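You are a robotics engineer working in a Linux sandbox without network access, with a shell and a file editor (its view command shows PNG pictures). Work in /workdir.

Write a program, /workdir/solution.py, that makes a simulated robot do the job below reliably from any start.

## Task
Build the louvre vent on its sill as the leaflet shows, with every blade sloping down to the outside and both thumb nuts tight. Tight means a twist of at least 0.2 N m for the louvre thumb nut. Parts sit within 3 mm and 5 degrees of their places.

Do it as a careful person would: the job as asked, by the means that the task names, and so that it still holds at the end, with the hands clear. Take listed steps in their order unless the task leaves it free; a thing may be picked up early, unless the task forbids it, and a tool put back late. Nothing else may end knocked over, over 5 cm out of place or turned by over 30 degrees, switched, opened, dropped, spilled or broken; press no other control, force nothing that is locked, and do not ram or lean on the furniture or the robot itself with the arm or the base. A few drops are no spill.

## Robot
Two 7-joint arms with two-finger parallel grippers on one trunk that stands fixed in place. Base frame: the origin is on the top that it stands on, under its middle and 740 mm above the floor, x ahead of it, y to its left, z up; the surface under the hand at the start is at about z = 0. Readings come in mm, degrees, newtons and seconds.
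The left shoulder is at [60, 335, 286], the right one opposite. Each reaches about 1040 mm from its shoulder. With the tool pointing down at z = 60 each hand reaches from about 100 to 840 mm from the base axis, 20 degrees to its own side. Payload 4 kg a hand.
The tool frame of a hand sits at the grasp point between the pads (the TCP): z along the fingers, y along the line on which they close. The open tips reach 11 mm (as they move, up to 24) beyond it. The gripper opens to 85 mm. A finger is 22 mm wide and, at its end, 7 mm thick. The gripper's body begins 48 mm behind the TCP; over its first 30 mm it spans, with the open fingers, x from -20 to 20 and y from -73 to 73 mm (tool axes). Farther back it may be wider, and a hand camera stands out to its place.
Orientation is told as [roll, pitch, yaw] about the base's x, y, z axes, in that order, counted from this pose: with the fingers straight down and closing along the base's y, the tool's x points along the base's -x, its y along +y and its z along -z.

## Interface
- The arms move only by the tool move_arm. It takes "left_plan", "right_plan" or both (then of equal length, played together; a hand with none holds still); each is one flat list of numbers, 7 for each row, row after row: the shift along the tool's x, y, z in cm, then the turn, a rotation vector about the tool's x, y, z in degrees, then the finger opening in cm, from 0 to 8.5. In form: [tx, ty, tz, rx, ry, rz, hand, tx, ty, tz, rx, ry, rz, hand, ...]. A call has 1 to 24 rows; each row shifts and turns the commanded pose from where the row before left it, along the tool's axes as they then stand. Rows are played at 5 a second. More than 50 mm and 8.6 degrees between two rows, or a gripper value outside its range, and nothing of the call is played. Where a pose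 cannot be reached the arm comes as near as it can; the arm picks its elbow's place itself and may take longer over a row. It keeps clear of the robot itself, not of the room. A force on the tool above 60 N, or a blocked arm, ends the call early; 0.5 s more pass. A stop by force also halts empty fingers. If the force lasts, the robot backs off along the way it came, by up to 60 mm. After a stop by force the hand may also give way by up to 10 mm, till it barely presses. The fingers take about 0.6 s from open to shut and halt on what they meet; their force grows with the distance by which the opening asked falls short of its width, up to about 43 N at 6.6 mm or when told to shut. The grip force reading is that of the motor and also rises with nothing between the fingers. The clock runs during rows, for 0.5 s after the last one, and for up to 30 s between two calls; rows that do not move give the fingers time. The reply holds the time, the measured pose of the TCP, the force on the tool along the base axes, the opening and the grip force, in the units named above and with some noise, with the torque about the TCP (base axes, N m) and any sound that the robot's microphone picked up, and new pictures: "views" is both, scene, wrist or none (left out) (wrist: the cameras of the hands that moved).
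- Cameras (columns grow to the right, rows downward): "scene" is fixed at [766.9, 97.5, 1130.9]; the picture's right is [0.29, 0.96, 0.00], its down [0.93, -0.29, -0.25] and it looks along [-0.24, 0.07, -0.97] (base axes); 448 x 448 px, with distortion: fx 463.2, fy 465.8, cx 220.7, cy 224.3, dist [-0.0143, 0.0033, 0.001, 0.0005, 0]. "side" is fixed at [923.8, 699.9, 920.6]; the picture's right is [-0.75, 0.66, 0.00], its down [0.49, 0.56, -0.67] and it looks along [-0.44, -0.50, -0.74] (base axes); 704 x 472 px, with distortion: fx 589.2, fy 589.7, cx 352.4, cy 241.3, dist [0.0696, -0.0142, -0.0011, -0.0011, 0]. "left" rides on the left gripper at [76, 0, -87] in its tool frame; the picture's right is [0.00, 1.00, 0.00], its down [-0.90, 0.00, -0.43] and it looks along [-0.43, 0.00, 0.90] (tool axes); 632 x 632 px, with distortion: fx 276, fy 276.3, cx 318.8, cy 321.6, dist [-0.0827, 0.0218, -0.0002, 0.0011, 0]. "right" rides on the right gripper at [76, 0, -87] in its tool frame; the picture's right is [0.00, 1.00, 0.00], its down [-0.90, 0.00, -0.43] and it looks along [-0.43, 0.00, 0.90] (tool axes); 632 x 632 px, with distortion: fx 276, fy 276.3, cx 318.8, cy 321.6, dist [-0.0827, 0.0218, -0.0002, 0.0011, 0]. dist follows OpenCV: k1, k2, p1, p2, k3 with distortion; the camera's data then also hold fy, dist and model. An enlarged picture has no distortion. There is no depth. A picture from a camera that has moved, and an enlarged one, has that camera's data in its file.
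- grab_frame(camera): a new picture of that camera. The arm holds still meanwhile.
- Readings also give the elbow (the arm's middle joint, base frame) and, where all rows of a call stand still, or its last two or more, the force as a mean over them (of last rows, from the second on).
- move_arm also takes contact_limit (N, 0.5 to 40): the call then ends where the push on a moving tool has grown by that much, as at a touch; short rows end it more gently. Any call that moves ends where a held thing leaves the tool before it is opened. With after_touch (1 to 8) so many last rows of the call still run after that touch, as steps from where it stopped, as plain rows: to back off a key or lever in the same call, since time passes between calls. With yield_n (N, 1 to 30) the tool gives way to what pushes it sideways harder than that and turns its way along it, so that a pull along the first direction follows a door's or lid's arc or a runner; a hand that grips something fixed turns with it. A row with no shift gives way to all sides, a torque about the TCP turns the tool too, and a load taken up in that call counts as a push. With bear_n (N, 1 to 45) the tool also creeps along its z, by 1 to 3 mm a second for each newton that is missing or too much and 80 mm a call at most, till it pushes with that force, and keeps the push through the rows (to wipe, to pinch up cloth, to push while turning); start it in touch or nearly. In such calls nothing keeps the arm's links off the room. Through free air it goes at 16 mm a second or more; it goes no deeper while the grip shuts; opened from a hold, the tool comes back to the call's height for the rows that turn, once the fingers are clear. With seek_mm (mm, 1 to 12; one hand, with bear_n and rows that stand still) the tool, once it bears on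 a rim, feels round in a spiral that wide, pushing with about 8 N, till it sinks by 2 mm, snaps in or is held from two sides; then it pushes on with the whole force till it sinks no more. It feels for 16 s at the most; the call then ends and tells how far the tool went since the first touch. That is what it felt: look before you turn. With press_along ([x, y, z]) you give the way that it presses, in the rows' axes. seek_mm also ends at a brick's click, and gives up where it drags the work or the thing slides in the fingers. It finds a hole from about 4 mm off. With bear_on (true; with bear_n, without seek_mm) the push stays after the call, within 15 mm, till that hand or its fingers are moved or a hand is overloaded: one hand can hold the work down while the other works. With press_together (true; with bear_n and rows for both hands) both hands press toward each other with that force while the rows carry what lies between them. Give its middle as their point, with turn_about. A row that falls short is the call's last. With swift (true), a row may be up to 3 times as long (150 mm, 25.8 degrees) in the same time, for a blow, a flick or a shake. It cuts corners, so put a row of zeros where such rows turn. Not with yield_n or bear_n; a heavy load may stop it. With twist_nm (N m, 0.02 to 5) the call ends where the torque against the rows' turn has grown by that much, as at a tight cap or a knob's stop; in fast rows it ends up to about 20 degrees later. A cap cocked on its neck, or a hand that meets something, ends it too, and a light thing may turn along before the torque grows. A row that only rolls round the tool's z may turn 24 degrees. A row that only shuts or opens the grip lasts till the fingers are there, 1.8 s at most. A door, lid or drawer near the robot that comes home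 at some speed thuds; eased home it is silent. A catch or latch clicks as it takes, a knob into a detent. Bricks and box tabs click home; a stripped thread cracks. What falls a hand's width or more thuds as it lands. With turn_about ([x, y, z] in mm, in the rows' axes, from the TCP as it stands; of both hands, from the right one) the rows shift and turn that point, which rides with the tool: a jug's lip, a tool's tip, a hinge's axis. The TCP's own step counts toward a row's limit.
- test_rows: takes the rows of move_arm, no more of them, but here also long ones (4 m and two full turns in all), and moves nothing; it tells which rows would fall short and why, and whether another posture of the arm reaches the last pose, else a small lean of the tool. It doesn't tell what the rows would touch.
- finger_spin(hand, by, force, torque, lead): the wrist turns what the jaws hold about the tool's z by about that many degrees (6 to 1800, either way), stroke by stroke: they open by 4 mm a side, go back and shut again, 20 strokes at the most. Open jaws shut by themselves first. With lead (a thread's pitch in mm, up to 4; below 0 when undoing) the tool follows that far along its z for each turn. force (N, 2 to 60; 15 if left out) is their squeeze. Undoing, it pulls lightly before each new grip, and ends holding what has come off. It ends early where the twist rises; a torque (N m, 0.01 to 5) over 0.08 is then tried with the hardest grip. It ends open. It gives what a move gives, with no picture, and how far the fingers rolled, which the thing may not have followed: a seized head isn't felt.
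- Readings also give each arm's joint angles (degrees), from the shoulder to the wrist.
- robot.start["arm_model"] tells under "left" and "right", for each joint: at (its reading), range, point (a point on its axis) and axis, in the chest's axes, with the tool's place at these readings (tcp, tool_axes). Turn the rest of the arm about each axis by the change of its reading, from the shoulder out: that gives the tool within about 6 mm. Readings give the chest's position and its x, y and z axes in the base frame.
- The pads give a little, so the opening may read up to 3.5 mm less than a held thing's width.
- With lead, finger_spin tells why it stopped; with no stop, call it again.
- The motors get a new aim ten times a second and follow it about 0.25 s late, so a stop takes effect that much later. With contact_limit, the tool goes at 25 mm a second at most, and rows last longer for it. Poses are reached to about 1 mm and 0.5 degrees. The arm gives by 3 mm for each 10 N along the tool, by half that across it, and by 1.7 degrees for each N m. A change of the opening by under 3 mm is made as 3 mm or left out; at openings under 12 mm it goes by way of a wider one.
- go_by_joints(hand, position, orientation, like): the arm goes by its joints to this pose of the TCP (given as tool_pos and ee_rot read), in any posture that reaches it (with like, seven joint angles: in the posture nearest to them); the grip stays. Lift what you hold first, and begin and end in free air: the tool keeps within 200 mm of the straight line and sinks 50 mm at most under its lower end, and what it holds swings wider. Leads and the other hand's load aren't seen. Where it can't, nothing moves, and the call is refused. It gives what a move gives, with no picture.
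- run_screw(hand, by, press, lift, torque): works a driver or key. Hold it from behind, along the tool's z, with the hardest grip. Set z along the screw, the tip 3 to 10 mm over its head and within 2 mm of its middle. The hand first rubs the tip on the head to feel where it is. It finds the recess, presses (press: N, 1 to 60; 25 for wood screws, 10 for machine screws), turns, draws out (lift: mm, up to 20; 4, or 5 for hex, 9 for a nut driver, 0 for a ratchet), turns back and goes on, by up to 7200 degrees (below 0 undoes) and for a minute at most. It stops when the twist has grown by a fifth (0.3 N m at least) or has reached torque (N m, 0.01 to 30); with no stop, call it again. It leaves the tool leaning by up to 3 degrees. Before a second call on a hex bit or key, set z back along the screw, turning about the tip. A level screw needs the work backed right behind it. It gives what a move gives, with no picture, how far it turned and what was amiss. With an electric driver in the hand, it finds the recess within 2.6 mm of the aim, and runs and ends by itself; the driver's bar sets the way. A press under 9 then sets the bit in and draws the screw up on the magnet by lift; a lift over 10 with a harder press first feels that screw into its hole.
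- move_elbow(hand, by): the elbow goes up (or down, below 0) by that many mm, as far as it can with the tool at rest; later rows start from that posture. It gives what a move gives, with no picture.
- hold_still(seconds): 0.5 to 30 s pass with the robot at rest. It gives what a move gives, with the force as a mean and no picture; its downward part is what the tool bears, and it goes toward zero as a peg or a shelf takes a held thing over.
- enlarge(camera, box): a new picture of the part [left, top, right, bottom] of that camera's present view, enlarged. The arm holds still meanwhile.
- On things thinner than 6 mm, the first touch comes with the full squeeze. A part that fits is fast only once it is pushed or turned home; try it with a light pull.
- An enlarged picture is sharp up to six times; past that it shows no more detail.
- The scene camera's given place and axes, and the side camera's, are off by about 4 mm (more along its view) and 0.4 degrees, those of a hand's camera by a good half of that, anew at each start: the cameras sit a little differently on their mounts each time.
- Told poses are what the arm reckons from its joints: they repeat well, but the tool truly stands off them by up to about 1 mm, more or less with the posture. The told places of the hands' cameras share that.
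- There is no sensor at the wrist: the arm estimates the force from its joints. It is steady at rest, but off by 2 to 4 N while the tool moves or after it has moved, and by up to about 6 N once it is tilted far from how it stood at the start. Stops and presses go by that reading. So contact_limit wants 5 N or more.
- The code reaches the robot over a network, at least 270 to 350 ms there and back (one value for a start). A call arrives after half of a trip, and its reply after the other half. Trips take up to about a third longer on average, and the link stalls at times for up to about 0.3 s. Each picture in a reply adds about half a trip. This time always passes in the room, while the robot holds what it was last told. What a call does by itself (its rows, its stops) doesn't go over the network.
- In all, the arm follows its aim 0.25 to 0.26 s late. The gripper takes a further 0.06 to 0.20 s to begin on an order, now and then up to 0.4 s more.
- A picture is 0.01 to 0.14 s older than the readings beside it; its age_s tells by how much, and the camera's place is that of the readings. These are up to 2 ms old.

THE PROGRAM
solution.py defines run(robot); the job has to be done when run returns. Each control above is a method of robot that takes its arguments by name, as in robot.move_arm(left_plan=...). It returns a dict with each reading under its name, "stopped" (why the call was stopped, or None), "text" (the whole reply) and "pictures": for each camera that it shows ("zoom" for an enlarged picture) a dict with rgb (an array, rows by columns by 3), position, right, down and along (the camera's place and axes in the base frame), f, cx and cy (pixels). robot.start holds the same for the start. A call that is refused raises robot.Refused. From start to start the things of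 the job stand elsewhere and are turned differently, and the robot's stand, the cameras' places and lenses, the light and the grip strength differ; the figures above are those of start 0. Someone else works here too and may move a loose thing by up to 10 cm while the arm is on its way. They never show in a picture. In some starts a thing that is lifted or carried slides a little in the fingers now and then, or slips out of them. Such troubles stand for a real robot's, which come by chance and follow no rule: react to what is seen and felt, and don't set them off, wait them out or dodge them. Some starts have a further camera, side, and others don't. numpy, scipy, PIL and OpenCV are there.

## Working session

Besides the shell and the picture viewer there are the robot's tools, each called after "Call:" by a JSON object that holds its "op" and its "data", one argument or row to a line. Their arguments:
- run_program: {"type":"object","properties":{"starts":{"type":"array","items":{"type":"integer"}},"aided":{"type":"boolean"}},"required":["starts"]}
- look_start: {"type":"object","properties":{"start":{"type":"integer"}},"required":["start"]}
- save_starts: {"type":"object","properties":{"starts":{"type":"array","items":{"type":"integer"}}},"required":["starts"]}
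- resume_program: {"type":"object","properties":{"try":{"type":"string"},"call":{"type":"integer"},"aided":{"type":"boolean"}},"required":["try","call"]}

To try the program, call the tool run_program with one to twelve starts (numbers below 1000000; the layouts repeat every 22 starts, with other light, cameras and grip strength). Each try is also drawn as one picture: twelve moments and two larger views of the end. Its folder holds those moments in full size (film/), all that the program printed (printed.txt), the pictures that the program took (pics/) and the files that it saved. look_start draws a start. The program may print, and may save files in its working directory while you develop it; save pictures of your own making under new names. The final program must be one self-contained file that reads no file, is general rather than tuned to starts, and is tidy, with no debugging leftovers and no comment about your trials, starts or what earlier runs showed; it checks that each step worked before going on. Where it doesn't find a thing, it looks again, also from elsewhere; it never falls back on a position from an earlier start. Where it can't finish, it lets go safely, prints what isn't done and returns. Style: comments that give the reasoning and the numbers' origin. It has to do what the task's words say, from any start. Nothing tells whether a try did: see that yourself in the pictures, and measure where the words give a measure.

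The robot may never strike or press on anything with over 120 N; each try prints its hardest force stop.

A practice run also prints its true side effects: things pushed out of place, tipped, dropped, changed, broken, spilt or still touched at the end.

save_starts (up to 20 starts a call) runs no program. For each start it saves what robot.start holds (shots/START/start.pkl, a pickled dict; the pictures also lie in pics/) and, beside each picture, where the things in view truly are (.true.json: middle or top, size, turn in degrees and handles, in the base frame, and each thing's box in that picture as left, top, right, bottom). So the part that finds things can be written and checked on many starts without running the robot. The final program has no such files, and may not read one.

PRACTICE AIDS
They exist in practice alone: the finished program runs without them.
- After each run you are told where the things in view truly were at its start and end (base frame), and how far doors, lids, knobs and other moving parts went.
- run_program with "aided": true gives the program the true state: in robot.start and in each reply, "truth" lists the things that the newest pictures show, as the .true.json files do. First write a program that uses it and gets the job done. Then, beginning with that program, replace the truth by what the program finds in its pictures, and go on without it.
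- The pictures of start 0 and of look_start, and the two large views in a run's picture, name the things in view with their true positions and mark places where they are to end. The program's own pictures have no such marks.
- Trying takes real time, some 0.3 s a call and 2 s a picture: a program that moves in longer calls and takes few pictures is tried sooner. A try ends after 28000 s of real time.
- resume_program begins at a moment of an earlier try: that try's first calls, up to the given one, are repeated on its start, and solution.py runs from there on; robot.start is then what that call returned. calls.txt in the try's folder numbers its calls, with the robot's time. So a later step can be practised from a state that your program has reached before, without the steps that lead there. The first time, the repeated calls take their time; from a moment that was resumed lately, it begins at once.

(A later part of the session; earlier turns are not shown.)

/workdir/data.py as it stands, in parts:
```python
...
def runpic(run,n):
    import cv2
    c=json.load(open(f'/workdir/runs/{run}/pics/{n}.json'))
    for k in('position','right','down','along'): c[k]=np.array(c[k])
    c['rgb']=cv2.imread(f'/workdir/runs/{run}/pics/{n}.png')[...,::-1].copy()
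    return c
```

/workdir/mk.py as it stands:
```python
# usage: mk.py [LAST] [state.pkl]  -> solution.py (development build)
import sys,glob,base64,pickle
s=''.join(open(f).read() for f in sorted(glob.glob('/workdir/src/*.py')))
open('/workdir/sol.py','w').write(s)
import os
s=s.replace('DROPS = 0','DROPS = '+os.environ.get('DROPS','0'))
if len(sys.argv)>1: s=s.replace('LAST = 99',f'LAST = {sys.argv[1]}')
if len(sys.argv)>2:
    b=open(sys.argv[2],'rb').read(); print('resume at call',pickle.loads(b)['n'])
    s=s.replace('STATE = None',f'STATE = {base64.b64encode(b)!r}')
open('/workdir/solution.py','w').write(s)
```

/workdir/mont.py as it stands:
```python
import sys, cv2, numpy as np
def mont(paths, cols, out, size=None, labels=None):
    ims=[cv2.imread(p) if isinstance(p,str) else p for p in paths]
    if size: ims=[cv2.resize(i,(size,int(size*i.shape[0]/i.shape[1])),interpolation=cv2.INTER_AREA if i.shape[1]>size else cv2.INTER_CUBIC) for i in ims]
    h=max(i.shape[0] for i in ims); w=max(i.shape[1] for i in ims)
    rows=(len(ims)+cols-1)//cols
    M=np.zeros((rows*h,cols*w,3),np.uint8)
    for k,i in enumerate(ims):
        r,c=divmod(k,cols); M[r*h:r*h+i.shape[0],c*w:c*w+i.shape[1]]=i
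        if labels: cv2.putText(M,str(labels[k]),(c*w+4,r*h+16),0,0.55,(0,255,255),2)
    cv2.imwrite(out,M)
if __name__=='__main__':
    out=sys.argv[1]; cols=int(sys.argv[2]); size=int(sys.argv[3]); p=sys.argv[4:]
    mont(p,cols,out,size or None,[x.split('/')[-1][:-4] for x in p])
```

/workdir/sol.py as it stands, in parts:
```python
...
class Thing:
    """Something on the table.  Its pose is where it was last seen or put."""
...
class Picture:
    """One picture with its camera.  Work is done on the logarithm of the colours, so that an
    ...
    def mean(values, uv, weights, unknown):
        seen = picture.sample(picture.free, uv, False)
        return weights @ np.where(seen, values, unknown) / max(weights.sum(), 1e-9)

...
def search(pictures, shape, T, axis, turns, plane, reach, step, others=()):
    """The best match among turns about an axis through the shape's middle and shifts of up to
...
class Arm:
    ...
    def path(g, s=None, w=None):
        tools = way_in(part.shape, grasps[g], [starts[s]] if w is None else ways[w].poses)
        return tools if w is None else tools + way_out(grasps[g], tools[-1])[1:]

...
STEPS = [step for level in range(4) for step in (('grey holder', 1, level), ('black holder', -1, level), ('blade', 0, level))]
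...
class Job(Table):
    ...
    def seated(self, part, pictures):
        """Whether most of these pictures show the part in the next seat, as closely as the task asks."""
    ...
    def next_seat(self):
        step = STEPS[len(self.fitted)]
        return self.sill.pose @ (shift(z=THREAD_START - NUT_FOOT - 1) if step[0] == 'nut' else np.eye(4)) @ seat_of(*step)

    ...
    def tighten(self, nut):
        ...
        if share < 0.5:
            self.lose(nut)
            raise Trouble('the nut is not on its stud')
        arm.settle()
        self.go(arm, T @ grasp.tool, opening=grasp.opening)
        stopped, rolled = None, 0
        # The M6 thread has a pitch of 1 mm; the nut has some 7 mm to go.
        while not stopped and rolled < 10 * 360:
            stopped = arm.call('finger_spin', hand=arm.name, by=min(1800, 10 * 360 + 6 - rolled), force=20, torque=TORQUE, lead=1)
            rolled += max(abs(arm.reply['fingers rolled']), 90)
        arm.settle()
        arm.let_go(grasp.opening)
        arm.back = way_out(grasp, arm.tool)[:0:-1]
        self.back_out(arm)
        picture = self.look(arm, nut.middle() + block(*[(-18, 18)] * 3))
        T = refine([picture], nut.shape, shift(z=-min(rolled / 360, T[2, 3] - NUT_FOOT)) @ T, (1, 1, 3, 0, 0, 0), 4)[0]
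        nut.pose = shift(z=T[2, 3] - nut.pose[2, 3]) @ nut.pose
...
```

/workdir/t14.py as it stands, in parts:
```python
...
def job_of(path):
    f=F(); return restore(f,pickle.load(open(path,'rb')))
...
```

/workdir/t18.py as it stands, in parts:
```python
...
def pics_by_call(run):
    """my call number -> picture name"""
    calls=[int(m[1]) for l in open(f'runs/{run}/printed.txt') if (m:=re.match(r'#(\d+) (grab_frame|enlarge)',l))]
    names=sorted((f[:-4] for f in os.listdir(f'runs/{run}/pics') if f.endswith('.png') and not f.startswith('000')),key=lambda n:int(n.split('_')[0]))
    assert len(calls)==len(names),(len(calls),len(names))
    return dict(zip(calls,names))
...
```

```bash
cd /workdir && cat t14.py && cat > t31.py <<'EOF'
# blade seat check: true cases, and the same pictures asked about the next level (blade absent)
from t18 import *
import sol,glob
class R: n=0
sol.ROBOT=R; sol.debug=lambda *a:None
out=[]
sol.note=lambda *w: out.append(w) if w[0]=='seated' else None
for run in sorted(os.path.basename(r) for r in glob.glob('runs/026_*')+glob.glob('runs/021_start248')+glob.glob('runs/022_start342')):
    L=[l for l in open(f'runs/{run}/printed.txt') if l.strip()]; by=pics_by_call(run)
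    for k,l in enumerate(L):
        if l.startswith('==='): state=int(l.split()[-1]); pics=[]; used=0
        if l.startswith('#') and l.split()[1] in('enlarge','grab_frame') and 'state' in dir(): pics.append((int(l.split()[0][1:]),l.split()[2]))
        if l.strip().startswith('seated blade') and not any(x.strip().startswith('seated') for x in L[k-2:k]):
            m=1
            while k+2*m<len(L) and L[k+2*m].strip().startswith('seated'): m+=1
            job=job_of(f'runs/{run}/state_{state:03d}.pkl'); ps=[]
            for n,name in pics[-m:]:
                arm=job.arms[name=='right']; p=Picture(runpic(run,by[n]),arm.wood,arm.fix); p.bias=arm.bias; ps.append(p)
            if STEPS[len(job.fitted)][0]!='blade': continue
            out.clear(); job.seated(Thing('blade',np.eye(4)),ps); a=list(out); out.clear()
            if len(job.fitted)<11:
                seat=job.next_seat(); part=Thing('blade',seat); job.things.append(part); job.fitted.append(part)
                job.fitted+=job.fitted[:2]
                job.seated(Thing('blade',np.eye(4)),ps)
            for x,y in itertools.zip_longest(a,out):
                print(run,state,'now %.2f %.2f'%x[2:4], '| above %.2f %.2f'%y[2:4] if y else '', y[4].round(1) if y else '')
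EOF
python3 mk.py && timeout 550 python3 t31.py
```

```text
import sys
from data import *; import sol; from sol import *
class F: pass
def job_of(path):
    f=F(); return restore(f,pickle.load(open(path,'rb')))
def ways_of(job):
    step=STEPS[len(job.fitted)]
    return step,[Way([job.sill.pose@T for T in w.poses],w.merit) for w in ways_to(*step)]
if __name__=='__main__':
    job=job_of('runs/019_start201/state_378.pkl')
    step,ways=ways_of(job)
    part,pl,f=job.choose(step[0],ways)
    print(pl.pick,pl.place)
    a=pl.arm; a.q=pl.pick; a.gap=4.4; a.load=held_boxes(part.shape,pl.grasp); job.remove(part)
    o=job.other_arm(a); o.q=best_posture(o,[PARKED[o.side]],POLE)[0]
    qs=route(a,pl.place,np.r_[job.obstacles(),o.boxes()],job.random,job.floor)
    for q in qs: print(q, a.chain.forward(q[None])[0][0][:3,3])
    for q in np.linspace(pl.pick,qs[0],9): T=a.chain.forward(q[None])[0][0]; print(T[:3,3],lean_of(T))
021_start248 164 now 0.70 0.96 | above 0.38 0.68 [ 1.1  0.5  3.8 -3.6  0.6  0.7]
021_start248 242 now 0.68 0.91 | above 0.23 0.47 [-0.9 -0.3  1.  -3.5  0.4  0.5]
021_start248 313 now 0.52 0.82 | above 0.22 0.43 [-1.6  4.4  1.9  1.2 -0.6 -0.4]
021_start248 372 now 0.55 0.82  
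022_start342 269 now 0.79 0.84 | above 0.24 0.55 [1.3 2.2 0.4 0.5 2.1 0.6]
022_start342 367 now 0.20 0.46 | above 0.15 0.40 [-2.  -0.  -2.2  1.   4.   2.2]
022_start342 399 now 0.18 0.36 | above 0.13 0.32 [ 1.8  2.   1.3  5.  -0.7 -0.4]
022_start342 471 now 0.19 0.35 | above 0.12 0.34 [ 2.8  2.3  0.5  4.8 -1.1 -0.5]
022_start342 544 now 0.18 0.40 | above 0.12 0.30 [ 2.2  2.   1.2  5.  -0.6 -0.4]
022_start342 573 now 0.39 0.65 | above 0.12 0.35 [-0.8  1.  -1.6  1.1  0.6  0.4]
022_start342 594 now 0.35 0.63 | above 0.16 0.35 [-0.1  2.6 -0.5  3.4  0.1  1. ]
022_start342 636 now 0.34 0.62 | above 0.16 0.35 [-1.6  2.9 -0.6  3.6  1.4  1.5]
022_start342 682 now 0.33 0.62 | above 0.17 0.30 [-0.3  2.8 -0.1  3.8  0.4  1. ]
026_start440 121 now 0.60 0.89 | above 0.33 0.58 [-0.8  1.6  2.8 -3.   0.5  0.5]
026_start440 191 now 0.62 0.90 | above 0.13 0.36 [ 1.6  1.9 -0.3  1.  -0.4 -0.4]
026_start440 265 now 0.45 0.86 | above 0.12 0.44 [-2.4 -2.9 -0.3 -1.9  0.9  0.6]
026_start440 333 now 0.57 0.84  
026_start443 132 now 0.67 0.86 | above 0.25 0.58 [ 0.4  0.1  2.9 -4.  -0.4 -0.3]
026_start443 202 now 0.65 0.91 | above 0.10 0.23 [ 0.3 -0.4 -0.7  1.6  0.7 -0.3]
026_start443 275 now 0.58 0.74 | above 0.14 0.32 [ 0.6  0.  -2.3  1.   1.5  1.3]
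026_start443 342 now 0.51 0.77  
026_start446 127 now 0.71 0.96 | above 0.38 0.67 [-0.4  0.5  3.2 -3.7  1.1  1.1]
026_start446 247 now 0.63 0.94 | above 0.25 0.51 [-1.7  1.2  2.4  0.1  1.8  1.2]
026_start446 335 now 0.50 0.82 | above 0.22 0.43 [-1.9  3.6  2.3  1.6 -0.7 -0.7]
026_start446 404 now 0.51 0.87  
026_start451 98 now 0.57 0.95 | above 0.23 0.68 [ 1.   0.9  2.9 -3.8 -0.2 -0.1]
026_start451 170 now 0.51 0.98 | above 0.06 0.35 [-0.5 -2.2 -3.1  0.9 -0.3 -0.2]
026_start451 243 now 0.37 0.83 | above 0.13 0.47 [-3.  -1.6 -2.4  2.5  0.2 -0. ]
026_start451 311 now 0.44 0.76  
026_start454 120 now 0.54 0.99 | above 0.26 0.70 [ 0.2  0.6  2.2 -4.9  2.2  1.2]
026_start454 189 now 0.52 0.98 | above 0.13 0.38 [ 1.6 -2.5 -1.7  3.5  0.4  0.3]
026_start454 259 now 0.49 0.86 | above 0.12 0.32 [-1.1 -0.1 -1.1  1.3  1.6  0.8]
026_start457 83 now 0.69 0.85 | above 0.20 0.44 [-0.5  2.7  0.4  0.5  0.1 -0.1]
026_start457 112 now 0.69 0.86 | above 0.39 0.58 [ 0.3  5.1 -1.3  7.4  0.2  0.3]
026_start457 112 now 0.81 0.85 | above 0.05 0.07 [-1.2  1.1  0.4  0.1  1.9 -1.2]
026_start457 112 now 0.75 0.85 | above 0.11 0.34 [ 1.9 -0.  -1.3  2.5  2.8  1.1]
026_start457 147 now 0.69 0.81 | above 0.41 0.45 [ 0.5  3.1  0.8  4.5 -1.  -0.7]
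026_start457 147 now 0.77 0.85 | above 0.11 0.34 [ 1.8 -0.5 -0.7  2.1  2.5  1. ]
026_start457 147 now 0.77 0.82 | above 0.05 0.06 [-0.7  1.3  0.   0.2  0.5 -0.7]
026_start457 184 now 0.69 0.86 | above 0.33 0.53 [-0.4  1.4  2.1  2.1  0.5  0.5]
026_start457 184 now 0.78 0.86 | above 0.10 0.33 [ 2.  -1.  -1.3  1.4  2.6  1.1]
026_start457 184 now 0.77 0.83 | above 0.05 0.08 [-0.7  2.1 -0.4  0.1  0.9 -1.8]
026_start457 239 now 0.67 0.83 | above 0.13 0.37 [ 0.2 -0.1 -1.   5.6  0.6  0.5]
026_start457 267 now 0.67 0.79 | above 0.33 0.49 [-0.2  1.8  2.   2.2  0.5  0.7]
026_start457 267 now 0.73 0.88 | above 0.08 0.31 [ 2.  -1.5 -1.2  0.8  2.6  1.2]
026_start457 267 now 0.61 0.75 | above 0.04 0.07 [-0.2  0.6  0.3  0.2 -0.3 -0.3]
026_start457 301 now 0.68 0.80 | above 0.41 0.69 [-0.2  3.8 -0.4  7.4  0.7  0.7]
026_start457 301 now 0.73 0.86 | above 0.08 0.32 [ 1.9 -1.1 -1.2  1.5  2.7  1.1]
026_start457 301 now 0.60 0.74 | above 0.04 0.06 [-0.2  0.2 -0.4 -0.2 -0.6 -0.2]
026_start457 338 now 0.67 0.78 | above 0.39 0.68 [-0.5  2.9  1.8 -1.   0.6  0.6]
026_start457 338 now 0.75 0.86 | above 0.09 0.34 [ 0.8 -0.5 -1.4  1.4  3.7  1.5]
026_start457 338 now 0.63 0.77 | above 0.05 0.08 [ 0.4 -0.1 -0.6 -0.6 -1.4 -0.1]
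026_start457 376 now 0.66 0.86 | above 0.41 0.59 [ 1.4  4.5 -0.3  7.3  0.1  0.1]
026_start457 376 now 0.62 0.82 | above 0.04 0.07 [ 0.1 -0.3 -0.5 -0.1 -1.   0.4]
026_start457 376 now 0.70 0.85 | above 0.09 0.32 [ 1.4 -1.3 -1.1  0.8  2.8  1.2]
026_start457 430 now 0.70 0.93 | above 0.15 0.46 [ 3.5 -2.3 -0.8  2.5 -1.1 -0.5]
026_start457 498 now 0.41 0.70  
026_start460 101 now 0.74 0.95 | above 0.26 0.62 [-2.   1.3  2.6 -3.8 -1.6 -0.8]
026_start460 174 now 0.77 0.99 | above 0.08 0.20 [-0.7 -0.3 -1.6  3.4 -1.1 -1.7]
026_start460 267 now 0.76 0.94 | above 0.11 0.30 [ 1.2 -1.2  0.2  0.8  0.8  1.4]
026_start460 337 now 0.49 0.73  
```

```bash
cd /workdir && grep -h 'seated blade' runs/02[0-6]_*/printed.txt | awk '$4>0.88{print $3}' | sort | head -8 | tr '\n' ' '; echo; for r in runs/026_start{440,443,446,451,457,460} runs/021_start{244,248,262}; do echo $r; grep -E 'finger_spin|tightened|^    nut' $r/printed.txt | sed -E "s/ M \[[^]]*\]//; s/'force': 20, 'torque': 0.4, 'lead': 1//; s/finger_spin//" | cut -c1-290; done
```

```text
0.37 0.37 0.4 0.43 0.43 0.43 0.45 0.47 
runs/026_start440
    nut [0.68, 0.65, 0.24]
    nut 0.96 [-0.63 -0.28  0.15  0.   -0.   -0.  ]
#485 1634s  left {'by': 1800, } [350.1, 282.4, 217.9] [0.4, -0.2, 9.0] F [0.5, -1.3, 0.6] gap 40.5 0.1 fingers rolled: 800.0 | strokes: 5
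#486 1706s  left {'by': 1800, } [350.0, 282.8, 214.5] [-0.2, -0.7, 9.1] F [0.7, -1.2, 0.2] gap 39.6 0.1 fingers rolled: 900.0 | strokes: 6
#487 1786s  left {'by': 1800, } [349.8, 282.7, 212.7] [-0.7, -0.1, 109.5] F [1.0, -0.8, -1.6] gap 39.9 0.0 fingers rolled: 619.0 | strokes: 8
#488 1816s  left {'by': 1287.0, } [349.9, 282.1, 211.8] [-0.5, 0.0, 88.2] F [-0.1, 0.3, -0.4] gap 41.1 0.1 fingers rolled: 175.0 | strokes: 4 | stopped: the twist at the wrist rose to the torque asked for
    tightened 2494.0 185.58
    nut 0.96 [ 0.26  0.16 -0.38  0.    0.   -0.  ]
#497 1891s  left {'by': 1800, } [350.9, 58.9, 216.9] [-0.6, -0.8, -89.7] F [0.6, -1.3, -0.4] gap 39.6 0.2 fingers rolled: 900.0 | strokes: 6
#498 1962s  left {'by': 1800, } [351.2, 59.0, 214.6] [-0.9, -0.8, -90.4] F [1.1, -0.1, -0.6] gap 39.6 0.1 fingers rolled: 900.0 | strokes: 6
#499 2037s  left {'by': 1800, } [350.7, 59.3, 216.3] [-0.8, -0.3, -67.0] F [1.1, 1.1, -1.0] gap 39.9 0.0 fingers rolled: 679.0 | strokes: 6 | stopped: it turns too hard, or the strokes slip, at about 0.35 N m
    tightened 2479.0 185.82
    nut 0.95 [ 0.48  0.41 -1.09  0.    0.   -0.  ]
#509 2119s  left {'by': 1800, } [350.1, 59.0, 216.6] [-0.4, 0.0, 21.7] F [0.6, -1.7, -1.1] gap 39.9 0.1 fingers rolled: 628.0 | strokes: 6 | stopped: it turns too hard, or the strokes slip, at about 0.33 N m
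    tightened 628.0 185.86
    nut 0.99 [ 0.57  0.44 -1.5   0.   -0.    0.  ]
#519 2171s  left {'by': 1800, } [350.2, 58.9, 214.9] [-0.2, -0.5, -14.0] F [-1.1, -0.2, -1.0] gap 39.9 0.0 fingers rolled: 274.0 | strokes: 4 | stopped: it turns too hard, or the strokes slip, at about 0.36 N m
    tightened 274.0 185.66
    nut 0.97 [ 0.49  0.53 -1.07  0.    0.   -0.  ]
#529 2220s  left {'by': 1800, } [349.5, 58.4, 215.7] [-0.1, 0.0, 48.0] F [1.9, -0.9, -0.2] gap 39.9 0.1 fingers rolled: 233.0 | strokes: 4 | stopped: the twist at the wrist rose to the torque asked for
    tightened 233.0 185.75
    nut 0.98 [-0.71  0.04 -0.36  0.   -0.    0.  ]
#539 2263s  left {'by': 1800, } [350.1, 282.9, 213.2] [-0.2, 0.5, 147.4] F [0.1, 0.0, 0.5] gap 40.8 0.1 fingers rolled: 152.0 | strokes: 4 | stopped: the twist at the wrist rose to the torque asked for
    tightened 152.0 185.83
runs/026_start443
    nut [0.66, 0.59, 0.13]
    nut 0.94 [-1.07  0.7   0.66  0.   -0.    0.  ]
#472 1582s  left {'by': 1800, } [260.1, -46.9, 217.0] [0.1, -0.4, -96.1] F [-0.5, 0.0, -0.3] gap 40.8 0.0 fingers rolled: 950.0 | strokes: 6
#473 1655s  left {'by': 1800, } [260.1, -47.1, 214.6] [-0.1, -0.3, -96.3] F [0.8, -0.4, -1.2] gap 40.8 0.2 fingers rolled: 900.0 | strokes: 6
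#474 1693s  left {'by': 1756.0, } [260.2, -47.1, 214.3] [-0.2, 0.4, 91.3] F [-0.8, 1.4, -1.1] gap 40.3 0.0 fingers rolled: 227.0 | strokes: 4 | stopped: the twist at the wrist rose to the torque asked for
    tightened 2077.0 185.02
    nut 0.95 [ 1.16  0.5  -0.03  0.    0.    0.  ]
#485 1779s  right {'by': 1800, } [417.9, -205.1, 218.2] [-0.8, -0.4, 35.0] F [1.9, -1.3, 1.1] gap 39.1 0.0 fingers rolled: 820.0 | strokes: 6
#486 1851s  right {'by': 1800, } [417.2, -205.6, 215.6] [-0.3, 0.2, 35.4] F [1.8, -1.4, 0.4] gap 39.1 0.0 fingers rolled: 900.0 | strokes: 6
#487 1890s  right {'by': 1800, } [417.9, -205.6, 215.1] [0.2, 1.1, 104.8] F [1.7, -0.7, 0.5] gap 39.1 0.1 fingers rolled: 327.0 | strokes: 4 | stopped: the twist at the wrist rose to the torque asked for
    tightened 2047.0 185.68
    nut 0.95 [-0.44  0.98  0.29 -0.   -0.    0.  ]
#499 1931s  left {'by': 1800, } [261.1, -47.8, 213.6] [0.0, 0.3, 148.9] F [1.1, -0.9, -0.2] gap 40.3 0.1 fingers rolled: 1.0 | strokes: 2 | stopped: the twist at the wrist rose to the torque asked for
    tightened 90 185.24
runs/026_start446
    nut [0.57, 0.53, 0.16]
    nut 0.95 [-0.09  0.75  0.4   0.    0.   -0.  ]
#532 1767s  left {'by': 1800, } [306.0, 164.4, 217.3] [0.2, 0.3, -5.4] F [-0.1, 3.1, -0.1] gap 40.3 0.1 fingers rolled: 770.0 | strokes: 5
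#533 1839s  left {'by': 1800, } [306.3, 164.0, 214.1] [0.8, 0.0, -15.6] F [0.2, 0.3, -0.3] gap 39.7 0.4 fingers rolled: 910.0 | strokes: 6
#534 1911s  left {'by': 1800, } [307.8, 164.0, 212.6] [0.0, -0.3, -15.5] F [0.7, -0.6, 0.7] gap 39.7 0.1 fingers rolled: 720.0 | strokes: 7
#535 1968s  left {'by': 1206.0, } [306.3, 163.9, 212.5] [-0.3, 0.3, 96.1] F [0.7, 0.9, -0.3] gap 39.9 0.1 fingers rolled: 418.0 | strokes: 5 | stopped: it turns too hard, or the strokes slip, at about 0.33 N m
    tightened 2818.0 185.69
    nut 0.99 [ 0.07  0.62 -0.08  0.   -0.   -0.  ]
#544 2042s  left {'by': 1800, } [306.7, 164.3, 214.5] [-0.2, 0.4, 51.1] F [-0.1, 1.7, -0.2] gap 39.9 0.0 fingers rolled: 414.0 | strokes: 7
#545 2108s  left {'by': 1800, } [306.5, 164.0, 214.3] [0.2, -0.2, 152.4] F [1.7, 0.7, 0.8] gap 39.9 0.1 fingers rolled: 428.0 | strokes: 7 | stopped: it turns too hard, or the strokes slip, at about 0.34 N m
    tightened 842.0 185.57
    nut 0.98 [ 0.12  0.53 -0.08 -0.    0.    0.  ]
#554 2200s  left {'by': 1800, } [306.5, 164.0, 213.9] [0.0, 0.4, 102.4] F [-0.3, 3.1, 0.6] gap 39.7 0.2 fingers rolled: 722.0 | strokes: 7
#555 2270s  left {'by': 1800, } [305.7, 164.4, 212.7] [-0.3, -0.4, -18.9] F [-1.0, 1.6, 0.4] gap 39.7 0.0 fingers rolled: 660.0 | strokes: 7
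#556 2336s  left {'by': 1800, } [306.1, 163.8, 218.4] [0.7, -0.7, -98.5] F [0.5, 1.8, 0.2] gap 39.9 0.0 fingers rolled: 621.0 | strokes: 6
#557 2382s  left {'by': 1603.0, } [306.7, 165.8, 225.0] [-1.4, -0.9, -19.0] F [0.9, 0.0, 0.7] gap 41.2 0.0 fingers rolled: 322.0 | strokes: 4 | stopped: it turns too hard, or the strokes slip, at about 0.30 N m
    tightened 2325.0 185.46
    nut 0.98 [-0.08  0.57 -0.38  0.   -0.   -0.  ]
#567 2430s  left {'by': 1800, } [306.4, 163.9, 213.7] [0.1, 0.1, 111.5] F [0.8, 0.5, 0.6] gap 41.2 0.0 fingers rolled: 133.0 | strokes: 4 | stopped: the twist at the wrist rose to the torque asked for
    tightened 133.0 185.53
    nut 0.95 [0.63 0.31 0.03 0.   0.   0.  ]
#576 2504s  left {'by': 1800, } [147.4, 5.6, 217.2] [-0.1, 0.4, -55.7] F [-0.6, 2.1, 1.3] gap 40.3 0.2 fingers rolled: 820.0 | strokes: 6
#577 2564s  left {'by': 1800, } [147.0, 5.7, 214.4] [0.5, 0.3, -125.6] F [-0.3, 1.5, 0.6] gap 39.7 0.1 fingers rolled: 790.0 | strokes: 5
#578 2632s  left {'by': 1800, } [148.4, 5.5, 214.4] [-0.4, -0.3, -8.6] F [0.7, 1.3, 1.2] gap 39.7 0.0 fingers rolled: 603.0 | strokes: 6
#579 2664s  left {'by': 1393.0, } [148.0, 5.7, 215.4] [-0.3, -0.2, -18.4] F [0.4, 1.8, 0.3] gap 39.9 0.0 fingers rolled: 179.0 | strokes: 4 | stopped: it turns too hard, or the strokes slip, at about 0.31 N m
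    tightened 2392.0 185.41
    nut 0.97 [ 0.41  0.08  0.16  0.    0.   -0.  ]
#589 2715s  left {'by': 1800, } [146.8, 6.7, 216.8] [0.2, -0.3, -76.8] F [1.7, 1.4, 0.5] gap 40.7 0.0 fingers rolled: 321.0 | strokes: 4 | stopped: it turns too hard, or the strokes slip, at about 0.36 N m
    tightened 321.0 185.37
    nut 0.96 [ 0.42  0.04  0.04  0.    0.   -0.  ]
#599 2801s  left {'by': 1800, } [147.6, 6.4, 214.8] [0.1, 0.0, 91.9] F [-0.4, 1.7, 1.3] gap 39.9 0.2 fingers rolled: 520.0 | strokes: 8 | stopped: it turns too hard, or the strokes slip, at about 0.36 N m
    tightened 520.0 185.83
    nut 0.97 [ 0.56  0.   -0.48  0.   -0.    0.  ]
#608 2876s  left {'by': 1800, } [146.7, 6.7, 213.5] [-0.4, -0.3, -54.5] F [1.4, 1.0, 1.0] gap 39.9 0.0 fingers rolled: 700.0 | strokes: 6
#609 2923s  left {'by': 1800, } [147.6, 6.1, 215.8] [-0.3, -0.6, -58.7] F [-2.1, 1.7, 1.0] gap 41.2 0.0 fingers rolled: 325.0 | strokes: 4 | stopped: it turns too hard, or the strokes slip, at about 0.34 N m
    tightened 1025.0 184.96
    nut 0.99 [0.58 0.13 0.3  0.   0.   0.  ]
#619 3001s  left {'by': 1800, } [148.1, 7.0, 219.3] [0.0, -0.1, -124.5] F [-0.4, 1.9, 0.8] gap 39.9 0.1 fingers rolled: 770.0 | strokes: 5
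#620 3045s  left {'by': 1800, } [146.2, 5.7, 224.8] [0.3, -0.1, -33.9] F [0.4, 2.4, 1.0] gap 0.0 12.9 fingers rolled: 321.0 | strokes: 3 | stopped: the grip shut on nothing
    tightened 1091.0 185.58
    nut 0.99 [ 0.66  0.06 -0.38  0.   -0.   -0.  ]
#630 3132s  left {'by': 1800, } [147.5, 5.7, 213.5] [0.1, 0.1, -53.6] F [-0.6, 2.3, 0.7] gap 39.7 0.0 fingers rolled: 880.0 | strokes: 6
#631 3173s  left {'by': 1800, } [147.5, 5.9, 215.3] [0.2, -0.4, 28.1] F [0.9, 2.5, 1.1] gap 39.9 0.0 fingers rolled: 266.0 | strokes: 4 | stopped: it turns too hard, or the strokes slip, at about 0.38 N m
    tightened 1146.0 185.0
    nut 0.97 [ 0.45  0.06  0.44  0.    0.   -0.  ]
#641 3227s  left {'by': 1800, } [147.5, 5.8, 216.0] [-0.1, 0.2, 21.7] F [0.5, 1.6, -0.3] gap 39.9 0.1 fingers rolled: 231.0 | strokes: 5 | stopped: it turns too hard, or the strokes slip, at about 0.35 N m
    tightened 231.0 185.1
runs/026_start451
    nut [0.68, 0.57, 0.22]
    nut 0.98 [-0.39 -0.32  0.2   0.   -0.   -0.  ]
#439 1485s  left {'by': 1800, } [348.6, 281.8, 217.5] [0.7, -0.2, 10.8] F [0.7, 1.5, -0.2] gap 40.5 0.0 fingers rolled: 800.0 | strokes: 5
#440 1556s  left {'by': 1800, } [349.3, 282.8, 213.9] [-0.3, -0.3, 10.3] F [0.5, 0.0, 0.0] gap 40.5 0.1 fingers rolled: 900.0 | strokes: 6
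#441 1596s  left {'by': 1800, } [349.1, 282.4, 212.7] [-0.4, 0.4, 69.5] F [1.1, 0.9, 0.2] gap 39.1 0.0 fingers rolled: 321.0 | strokes: 4 | stopped: the twist at the wrist rose to the torque asked for
    tightened 2021.0 185.85
    nut 0.99 [ 0.3   0.61 -0.35  0.    0.   -0.  ]
#450 1673s  left {'by': 1800, } [350.7, 58.8, 217.2] [0.3, 0.0, -90.2] F [0.3, 0.9, 0.0] gap 40.5 0.1 fingers rolled: 900.0 | strokes: 6
#451 1745s  left {'by': 1800, } [350.8, 58.7, 215.2] [0.5, -0.2, -90.7] F [1.0, 0.9, 0.1] gap 40.5 0.1 fingers rolled: 900.0 | strokes: 6
#452 1783s  left {'by': 1800, } [350.1, 58.1, 214.3] [-0.6, 0.0, 51.8] F [0.9, 0.3, -0.1] gap 39.1 0.1 fingers rolled: 270.0 | strokes: 4 | stopped: the twist at the wrist rose to the torque asked for
    tightened 2070.0 185.7
    nut 0.96 [-0.34 -0.47 -0.63 -0.   -0.    0.  ]
#462 1810s  left {'by': 1800, } [349.4, 282.4, 213.8] [0.1, -0.3, 67.9] F [0.5, 2.1, 1.2] gap 40.5 0.1 fingers rolled: 21.0 | strokes: 2 | stopped: the twist at the wrist rose to the torque asked for
    tightened 90 185.49
runs/026_start457
    nut [0.67, 0.65, 0.13]
    nut 0.93 [-0.41 -0.05  0.12 -0.    0.    0.  ]
#696 2662s  left {'by': 1800, } [260.3, -48.0, 216.7] [-0.1, 0.1, -95.4] F [0.2, 0.4, -0.6] gap 40.8 0.0 fingers rolled: 950.0 | strokes: 6
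#697 2734s  left {'by': 1800, } [259.9, -47.8, 214.4] [0.4, 0.5, -95.4] F [0.0, -0.3, -1.3] gap 40.3 0.0 fingers rolled: 900.0 | strokes: 6
#698 2777s  left {'by': 1756.0, } [260.2, -48.0, 214.0] [0.4, 0.2, -52.2] F [-1.8, -0.8, -0.5] gap 40.0 0.0 fingers rolled: 291.0 | strokes: 4 | stopped: it turns too hard, or the strokes slip, at about 0.36 N m
    tightened 2141.0 184.9
    nut 0.96 [-0.26  0.27  0.04  0.   -0.   -0.  ]
#708 2835s  left {'by': 1800, } [260.8, -47.7, 214.2] [-0.2, -0.4, 5.7] F [0.2, -0.3, -1.7] gap 40.0 0.2 fingers rolled: 358.0 | strokes: 4 | stopped: the twist at the wrist rose to the torque asked for
    tightened 358.0 184.71
    nut 1.0 [ 0.96 -0.09 -0.14 -0.    0.   -0.  ]
#719 2921s  right {'by': 1800, } [418.9, -206.3, 216.1] [0.5, 0.1, 34.7] F [0.9, 1.0, -0.7] gap 40.8 0.1 fingers rolled: 820.0 | strokes: 6
#720 2981s  right {'by': 1800, } [418.7, -207.0, 214.3] [0.2, -0.5, 34.0] F [2.5, 1.2, -0.8] gap 40.3 0.1 fingers rolled: 720.0 | strokes: 5
#721 3051s  right {'by': 1800, } [418.6, -206.9, 212.8] [-0.3, -0.6, 90.4] F [0.9, 1.0, 1.3] gap 40.0 0.1 fingers rolled: 624.0 | strokes: 6 | stopped: the twist at the wrist rose to the torque asked for
    tightened 2164.0 184.47
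    nut 0.96 [-0.51  0.27  0.28  0.    0.   -0.  ]
#733 3146s  left {'by': 1800, } [260.0, -47.2, 216.2] [0.5, -0.2, -105.0] F [0.0, 2.0, -2.3] gap 39.7 0.1 fingers rolled: 840.0 | strokes: 5
#734 3208s  left {'by': 1800, } [260.2, -47.5, 217.9] [0.0, -0.2, 68.7] F [2.4, 0.6, -0.9] gap 40.3 0.1 fingers rolled: 367.0 | strokes: 6
#735 3268s  left {'by': 1800, } [261.1, -45.6, 220.7] [-0.1, 0.0, -101.1] F [0.5, 1.2, -0.6] gap 40.0 0.0 fingers rolled: 710.0 | strokes: 5
#736 3298s  left {'by': 1689.0, } [259.0, -49.7, 226.0] [0.2, -0.2, -41.3] F [1.7, 0.6, 0.5] gap 0.0 13.3 fingers rolled: 142.0 | strokes: 2 | stopped: the grip shut on nothing
    tightened 2059.0 184.68
    nut 0.95 [-0.28  0.24  0.23  0.   -0.   -0.  ]
#746 3383s  left {'by': 1800, } [260.5, -47.2, 215.7] [0.2, 0.0, -104.9] F [-0.8, 0.0, -0.7] gap 40.0 0.1 fingers rolled: 840.0 | strokes: 5
#747 3426s  left {'by': 1800, } [260.3, -47.3, 217.2] [0.4, -0.4, -75.3] F [0.2, 0.5, -0.9] gap 41.3 0.1 fingers rolled: 320.0 | strokes: 4 | stopped: it turns too hard, or the strokes slip, at about 0.35 N m
    tightened 1160.0 185.16
    nut 0.98 [-0.36  0.3  -0.33  0.   -0.    0.  ]
#757 3485s  left {'by': 1800, } [260.5, -47.6, 215.9] [-0.1, -0.3, -44.4] F [0.1, 1.6, -1.2] gap 41.3 0.1 fingers rolled: 401.0 | strokes: 4 | stopped: it turns too hard, or the strokes slip, at about 0.37 N m
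    tightened 401.0 185.02
    nut 0.97 [-0.36  0.34 -0.22  0.   -0.   -0.  ]
#767 3542s  left {'by': 1800, } [261.0, -47.6, 214.3] [-0.2, -0.4, -18.0] F [0.9, 0.8, -1.0] gap 41.3 0.0 fingers rolled: 375.0 | strokes: 4 | stopped: the twist at the wrist rose to the torque asked for
    tightened 375.0 184.98
runs/026_start460
    nut [0.67, 0.59, 0.15]
    nut 0.98 [-0.08  1.09 -0.02  0.    0.    0.  ]
#483 1710s  left {'by': 1800, } [260.4, -47.6, 214.8] [0.5, 0.0, -105.1] F [0.8, -0.7, -1.3] gap 40.8 0.1 fingers rolled: 960.0 | strokes: 6
#484 1782s  left {'by': 1800, } [260.7, -47.9, 213.1] [0.2, -0.5, -105.3] F [-0.3, -1.2, 0.2] gap 40.8 0.0 fingers rolled: 900.0 | strokes: 6
#485 1819s  left {'by': 1746.0, } [260.8, -47.6, 212.2] [-0.5, 0.1, 26.2] F [-0.2, 0.2, -0.4] gap 40.4 0.1 fingers rolled: 193.0 | strokes: 4 | stopped: the twist at the wrist rose to the torque asked for
    tightened 2053.0 184.37
    nut 0.97 [ 1.17  0.59 -0.19  0.    0.    0.  ]
#496 1904s  right {'by': 1800, } [419.5, -206.3, 216.3] [0.5, 0.2, 34.5] F [0.9, 0.2, -0.9] gap 40.8 0.1 fingers rolled: 820.0 | strokes: 6
#497 1976s  right {'by': 1800, } [418.9, -206.2, 212.9] [-0.2, 0.0, 34.1] F [0.1, -1.6, 0.2] gap 40.4 0.0 fingers rolled: 900.0 | strokes: 6
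#498 2016s  right {'by': 1800, } [418.9, -206.1, 212.0] [0.1, 0.0, 94.7] F [-0.2, -0.4, 0.4] gap 39.6 0.2 fingers rolled: 322.0 | strokes: 4 | stopped: the twist at the wrist rose to the torque asked for
    tightened 2042.0 185.07
    nut 0.98 [0.69 0.77 0.62 0.   0.   0.  ]
#510 2059s  left {'by': 1800, } [260.0, -47.9, 212.9] [-0.1, -0.4, 176.0] F [1.4, -0.7, 0.6] gap 40.4 0.1 fingers rolled: 17.0 | strokes: 2 | stopped: the twist at the wrist rose to the torque asked for
    tightened 90 184.8
runs/021_start244
    nut [0.72, 0.59, 0.14]
    nut 0.9 [-0.68 -0.49  1.64  0.    0.   -0.  ]
#418 1475s  left {'by': 1800, } [261.6, -47.9, 215.9] [-0.3, 0.3, -95.3] F [0.3, 1.3, 0.6] gap 39.2 0.0 fingers rolled: 950.0 | strokes: 6
#419 1547s  left {'by': 1800, } [260.9, -47.7, 214.1] [0.8, -0.3, -95.2] F [-0.1, -3.0, 0.2] gap 39.2 0.1 fingers rolled: 900.0 | strokes: 6
#420 1583s  left {'by': 1756.0, } [260.9, -47.4, 213.9] [-0.4, -0.4, 47.0] F [-0.2, -0.6, -0.8] gap 39.2 0.1 fingers rolled: 203.0 | strokes: 4 | stopped: the twist at the wrist rose to the torque asked for
    tightened 2053.0 185.53
    nut 0.91 [-0.01 -0.43  1.22  0.    0.   -0.  ]
#431 1667s  right {'by': 1800, } [417.8, -206.1, 218.6] [-0.6, 0.2, 34.6] F [-0.4, 0.2, 0.2] gap 39.2 0.0 fingers rolled: 820.0 | strokes: 6
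#432 1740s  right {'by': 1800, } [418.4, -206.3, 215.8] [0.3, 0.5, 34.5] F [0.5, 0.3, 0.4] gap 39.2 0.0 fingers rolled: 900.0 | strokes: 6
#433 1779s  right {'by': 1800, } [418.5, -206.6, 214.9] [0.5, 0.0, 100.3] F [0.0, 0.2, 0.5] gap 39.2 0.1 fingers rolled: 322.0 | strokes: 4 | stopped: the twist at the wrist rose to the torque asked for
    tightened 2042.0 185.51
    nut 0.88 [-0.47 -0.41  0.38  0.    0.   -0.  ]
#445 1818s  left {'by': 1800, } [261.4, -47.7, 213.0] [0.1, 0.1, 131.9] F [-0.6, -0.6, 0.2] gap 39.2 0.0 fingers rolled: 1.0 | strokes: 2 | stopped: the twist at the wrist rose to the torque asked for
    tightened 90 185.74
runs/021_start248
    nut [0.51, 0.23, 0.2]
    nut 0.9 [-1.63  0.25  0.9  -0.    0.    0.  ]
#490 1694s  left {'by': 1800, } [305.9, 164.6, 217.3] [0.4, 0.5, -4.7] F [-0.2, -0.3, 1.3] gap 40.4 0.0 fingers rolled: 770.0 | strokes: 5
#491 1765s  left {'by': 1800, } [306.3, 164.3, 213.3] [0.9, 0.6, -15.2] F [0.9, -1.4, 0.8] gap 39.2 0.1 fingers rolled: 910.0 | strokes: 6
#492 1815s  left {'by': 1800, } [306.0, 164.6, 213.0] [-0.5, -0.9, 127.2] F [1.6, -0.8, -0.3] gap 39.6 0.1 fingers rolled: 379.0 | strokes: 5 | stopped: the twist at the wrist rose to the torque asked for
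    tightened 2059.0 185.67
    nut 0.88 [-0.02  0.65  1.38  0.    0.   -0.  ]
#501 1888s  left {'by': 1800, } [148.4, 5.7, 217.5] [0.5, 0.0, -55.5] F [1.2, -0.7, 0.7] gap 40.8 0.0 fingers rolled: 820.0 | strokes: 6
#502 1948s  left {'by': 1800, } [147.2, 6.4, 214.3] [0.7, -0.2, -125.9] F [0.6, -0.7, 1.2] gap 40.8 0.0 fingers rolled: 790.0 | strokes: 5
#503 2000s  left {'by': 1800, } [148.6, 6.0, 212.5] [-0.8, -0.4, 7.4] F [0.4, 0.0, -0.3] gap 40.4 0.2 fingers rolled: 450.0 | strokes: 5 | stopped: the twist at the wrist rose to the torque asked for
    tightened 2060.0 185.03
    nut 0.94 [-1.61  0.34  0.15 -0.    0.   -0.  ]
#513 2025s  left {'by': 1800, } [306.5, 165.2, 213.6] [0.0, 0.1, 37.0] F [1.0, -0.9, 0.5] gap 40.4 0.1 fingers rolled: 2.0 | strokes: 2 | stopped: the twist at the wrist rose to the torque asked for
    tightened 90 185.71
runs/021_start262
    nut [0.72, 0.66, 0.19]
    nut 0.91 [ 0.1   0.73  0.51 -0.    0.   -0.  ]
#424 1525s  left {'by': 1800, } [259.8, -47.6, 217.6] [0.5, -0.1, -105.2] F [-1.0, 0.3, 1.6] gap 40.8 0.1 fingers rolled: 960.0 | strokes: 6
#425 1596s  left {'by': 1800, } [260.0, -48.1, 216.0] [-0.6, -0.4, -105.7] F [1.1, -1.0, 1.5] gap 40.5 0.0 fingers rolled: 900.0 | strokes: 6
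#426 1634s  left {'by': 1746.0, } [260.1, -47.7, 216.0] [0.5, -0.1, 84.6] F [-0.6, -0.3, -0.3] gap 40.5 0.1 fingers rolled: 208.0 | strokes: 4 | stopped: the twist at the wrist rose to the torque asked for
    tightened 2068.0 185.42
    nut 0.95 [ 0.13  0.86  1.04 -0.    0.   -0.  ]
#437 1719s  right {'by': 1800, } [418.2, -206.0, 218.1] [0.0, 0.3, 35.0] F [2.6, -0.1, 0.0] gap 39.1 0.2 fingers rolled: 820.0 | strokes: 6
#438 1791s  right {'by': 1800, } [418.1, -205.9, 215.2] [0.2, 0.0, 34.6] F [1.0, 0.5, -0.6] gap 39.1 0.1 fingers rolled: 900.0 | strokes: 6
#439 1831s  right {'by': 1800, } [417.8, -206.0, 213.7] [0.0, -0.1, 93.7] F [0.5, -1.7, 0.1] gap 39.4 0.1 fingers rolled: 328.0 | strokes: 4 | stopped: the twist at the wrist rose to the torque asked for
    tightened 2048.0 185.47
    nut 0.94 [-0.54 -0.27  0.67  0.    0.    0.  ]
#451 1873s  left {'by': 1800, } [259.6, -47.3, 214.1] [0.0, 0.2, 141.5] F [0.6, -0.3, 0.5] gap 40.5 0.1 fingers rolled: 21.0 | strokes: 2 | stopped: the twist at the wrist rose to the torque asked for
    tightened 90 185.7
```

```bash
cd /workdir && cat > t32.py <<'EOF'
import re,glob,numpy as np
for f in sorted(glob.glob('runs/026_*/printed.txt')):
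    v=[]
    for l in open(f):
        m=re.search(r'\[([-\d., ]+)\] F \[[^]]*\] M \[([^]]*)\]',l)
        if m and 'stopped' not in l:
            r=[float(x) for x in m[1].split(',')]; M=[float(x) for x in m[2].split(',')]
            if abs(r[0])<5 and abs(r[1])<5: v.append(M[2])
    v=np.array(v); print(f,len(v),v.mean().round(3),v.std().round(3),np.percentile(v,[1,10,90,99]).round(2))
EOF
python3 t32.py; grep -E 'finger_spin' runs/026_start446/printed.txt | head -5; cat runs/026_start446/calls.txt | grep -i spin | head -3; ls runs/026_start446 | grep -v -E '^(fit|state)'
```

```text
runs/026_start440/printed.txt 140 0.154 0.141 [-0.17 -0.04  0.32  0.43]
runs/026_start443/printed.txt 144 -0.036 0.074 [-0.2  -0.13  0.07  0.13]
runs/026_start446/printed.txt 163 0.033 0.119 [-0.2  -0.12  0.21  0.3 ]
runs/026_start451/printed.txt 100 0.166 0.092 [-0.06  0.05  0.27  0.31]
runs/026_start454/printed.txt 36 0.045 0.118 [-0.15 -0.13  0.18  0.31]
runs/026_start457/printed.txt 176 -0.033 0.105 [-0.27 -0.15  0.1   0.21]
runs/026_start460/printed.txt 149 0.006 0.116 [-0.3  -0.17  0.14  0.22]
#532 1767s finger_spin left {'by': 1800, 'force': 20, 'torque': 0.4, 'lead': 1} [306.0, 164.4, 217.3] [0.2, 0.3, -5.4] F [-0.1, 3.1, -0.1] M [-0.45, -0.15, 0.01] gap 40.3 0.1 fingers rolled: 770.0 | strokes: 5
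#533 1839s finger_spin left {'by': 1800, 'force': 20, 'torque': 0.4, 'lead': 1} [306.3, 164.0, 214.1] [0.8, 0.0, -15.6] F [0.2, 0.3, -0.3] M [0.07, -0.15, 0.14] gap 39.7 0.4 fingers rolled: 910.0 | strokes: 6
#534 1911s finger_spin left {'by': 1800, 'force': 20, 'torque': 0.4, 'lead': 1} [307.8, 164.0, 212.6] [0.0, -0.3, -15.5] F [0.7, -0.6, 0.7] M [0.17, 0.1, -0.01] gap 39.7 0.1 fingers rolled: 720.0 | strokes: 7
#535 1968s finger_spin left {'by': 1206.0, 'force': 20, 'torque': 0.4, 'lead': 1} [306.3, 163.9, 212.5] [-0.3, 0.3, 96.1] F [0.7, 0.9, -0.3] M [-0.2, -0.06, 0.07] gap 39.9 0.1 fingers rolled: 418.0 | strokes: 5 | stopped: it turns too hard, or the strokes slip, at about 0.33 N m
#544 2042s finger_spin left {'by': 1800, 'force': 20, 'torque': 0.4, 'lead': 1} [306.7, 164.3, 214.5] [-0.2, 0.4, 51.1] F [-0.1, 1.7, -0.2] M [-0.19, -0.18, -0.01] gap 39.9 0.0 fingers rolled: 414.0 | strokes: 7
532 1766.7 s finger_spin
533 1839.3 s finger_spin
534 1911.3 s finger_spin
calls.txt
film
film.png
pics
printed.txt
solution.py
```

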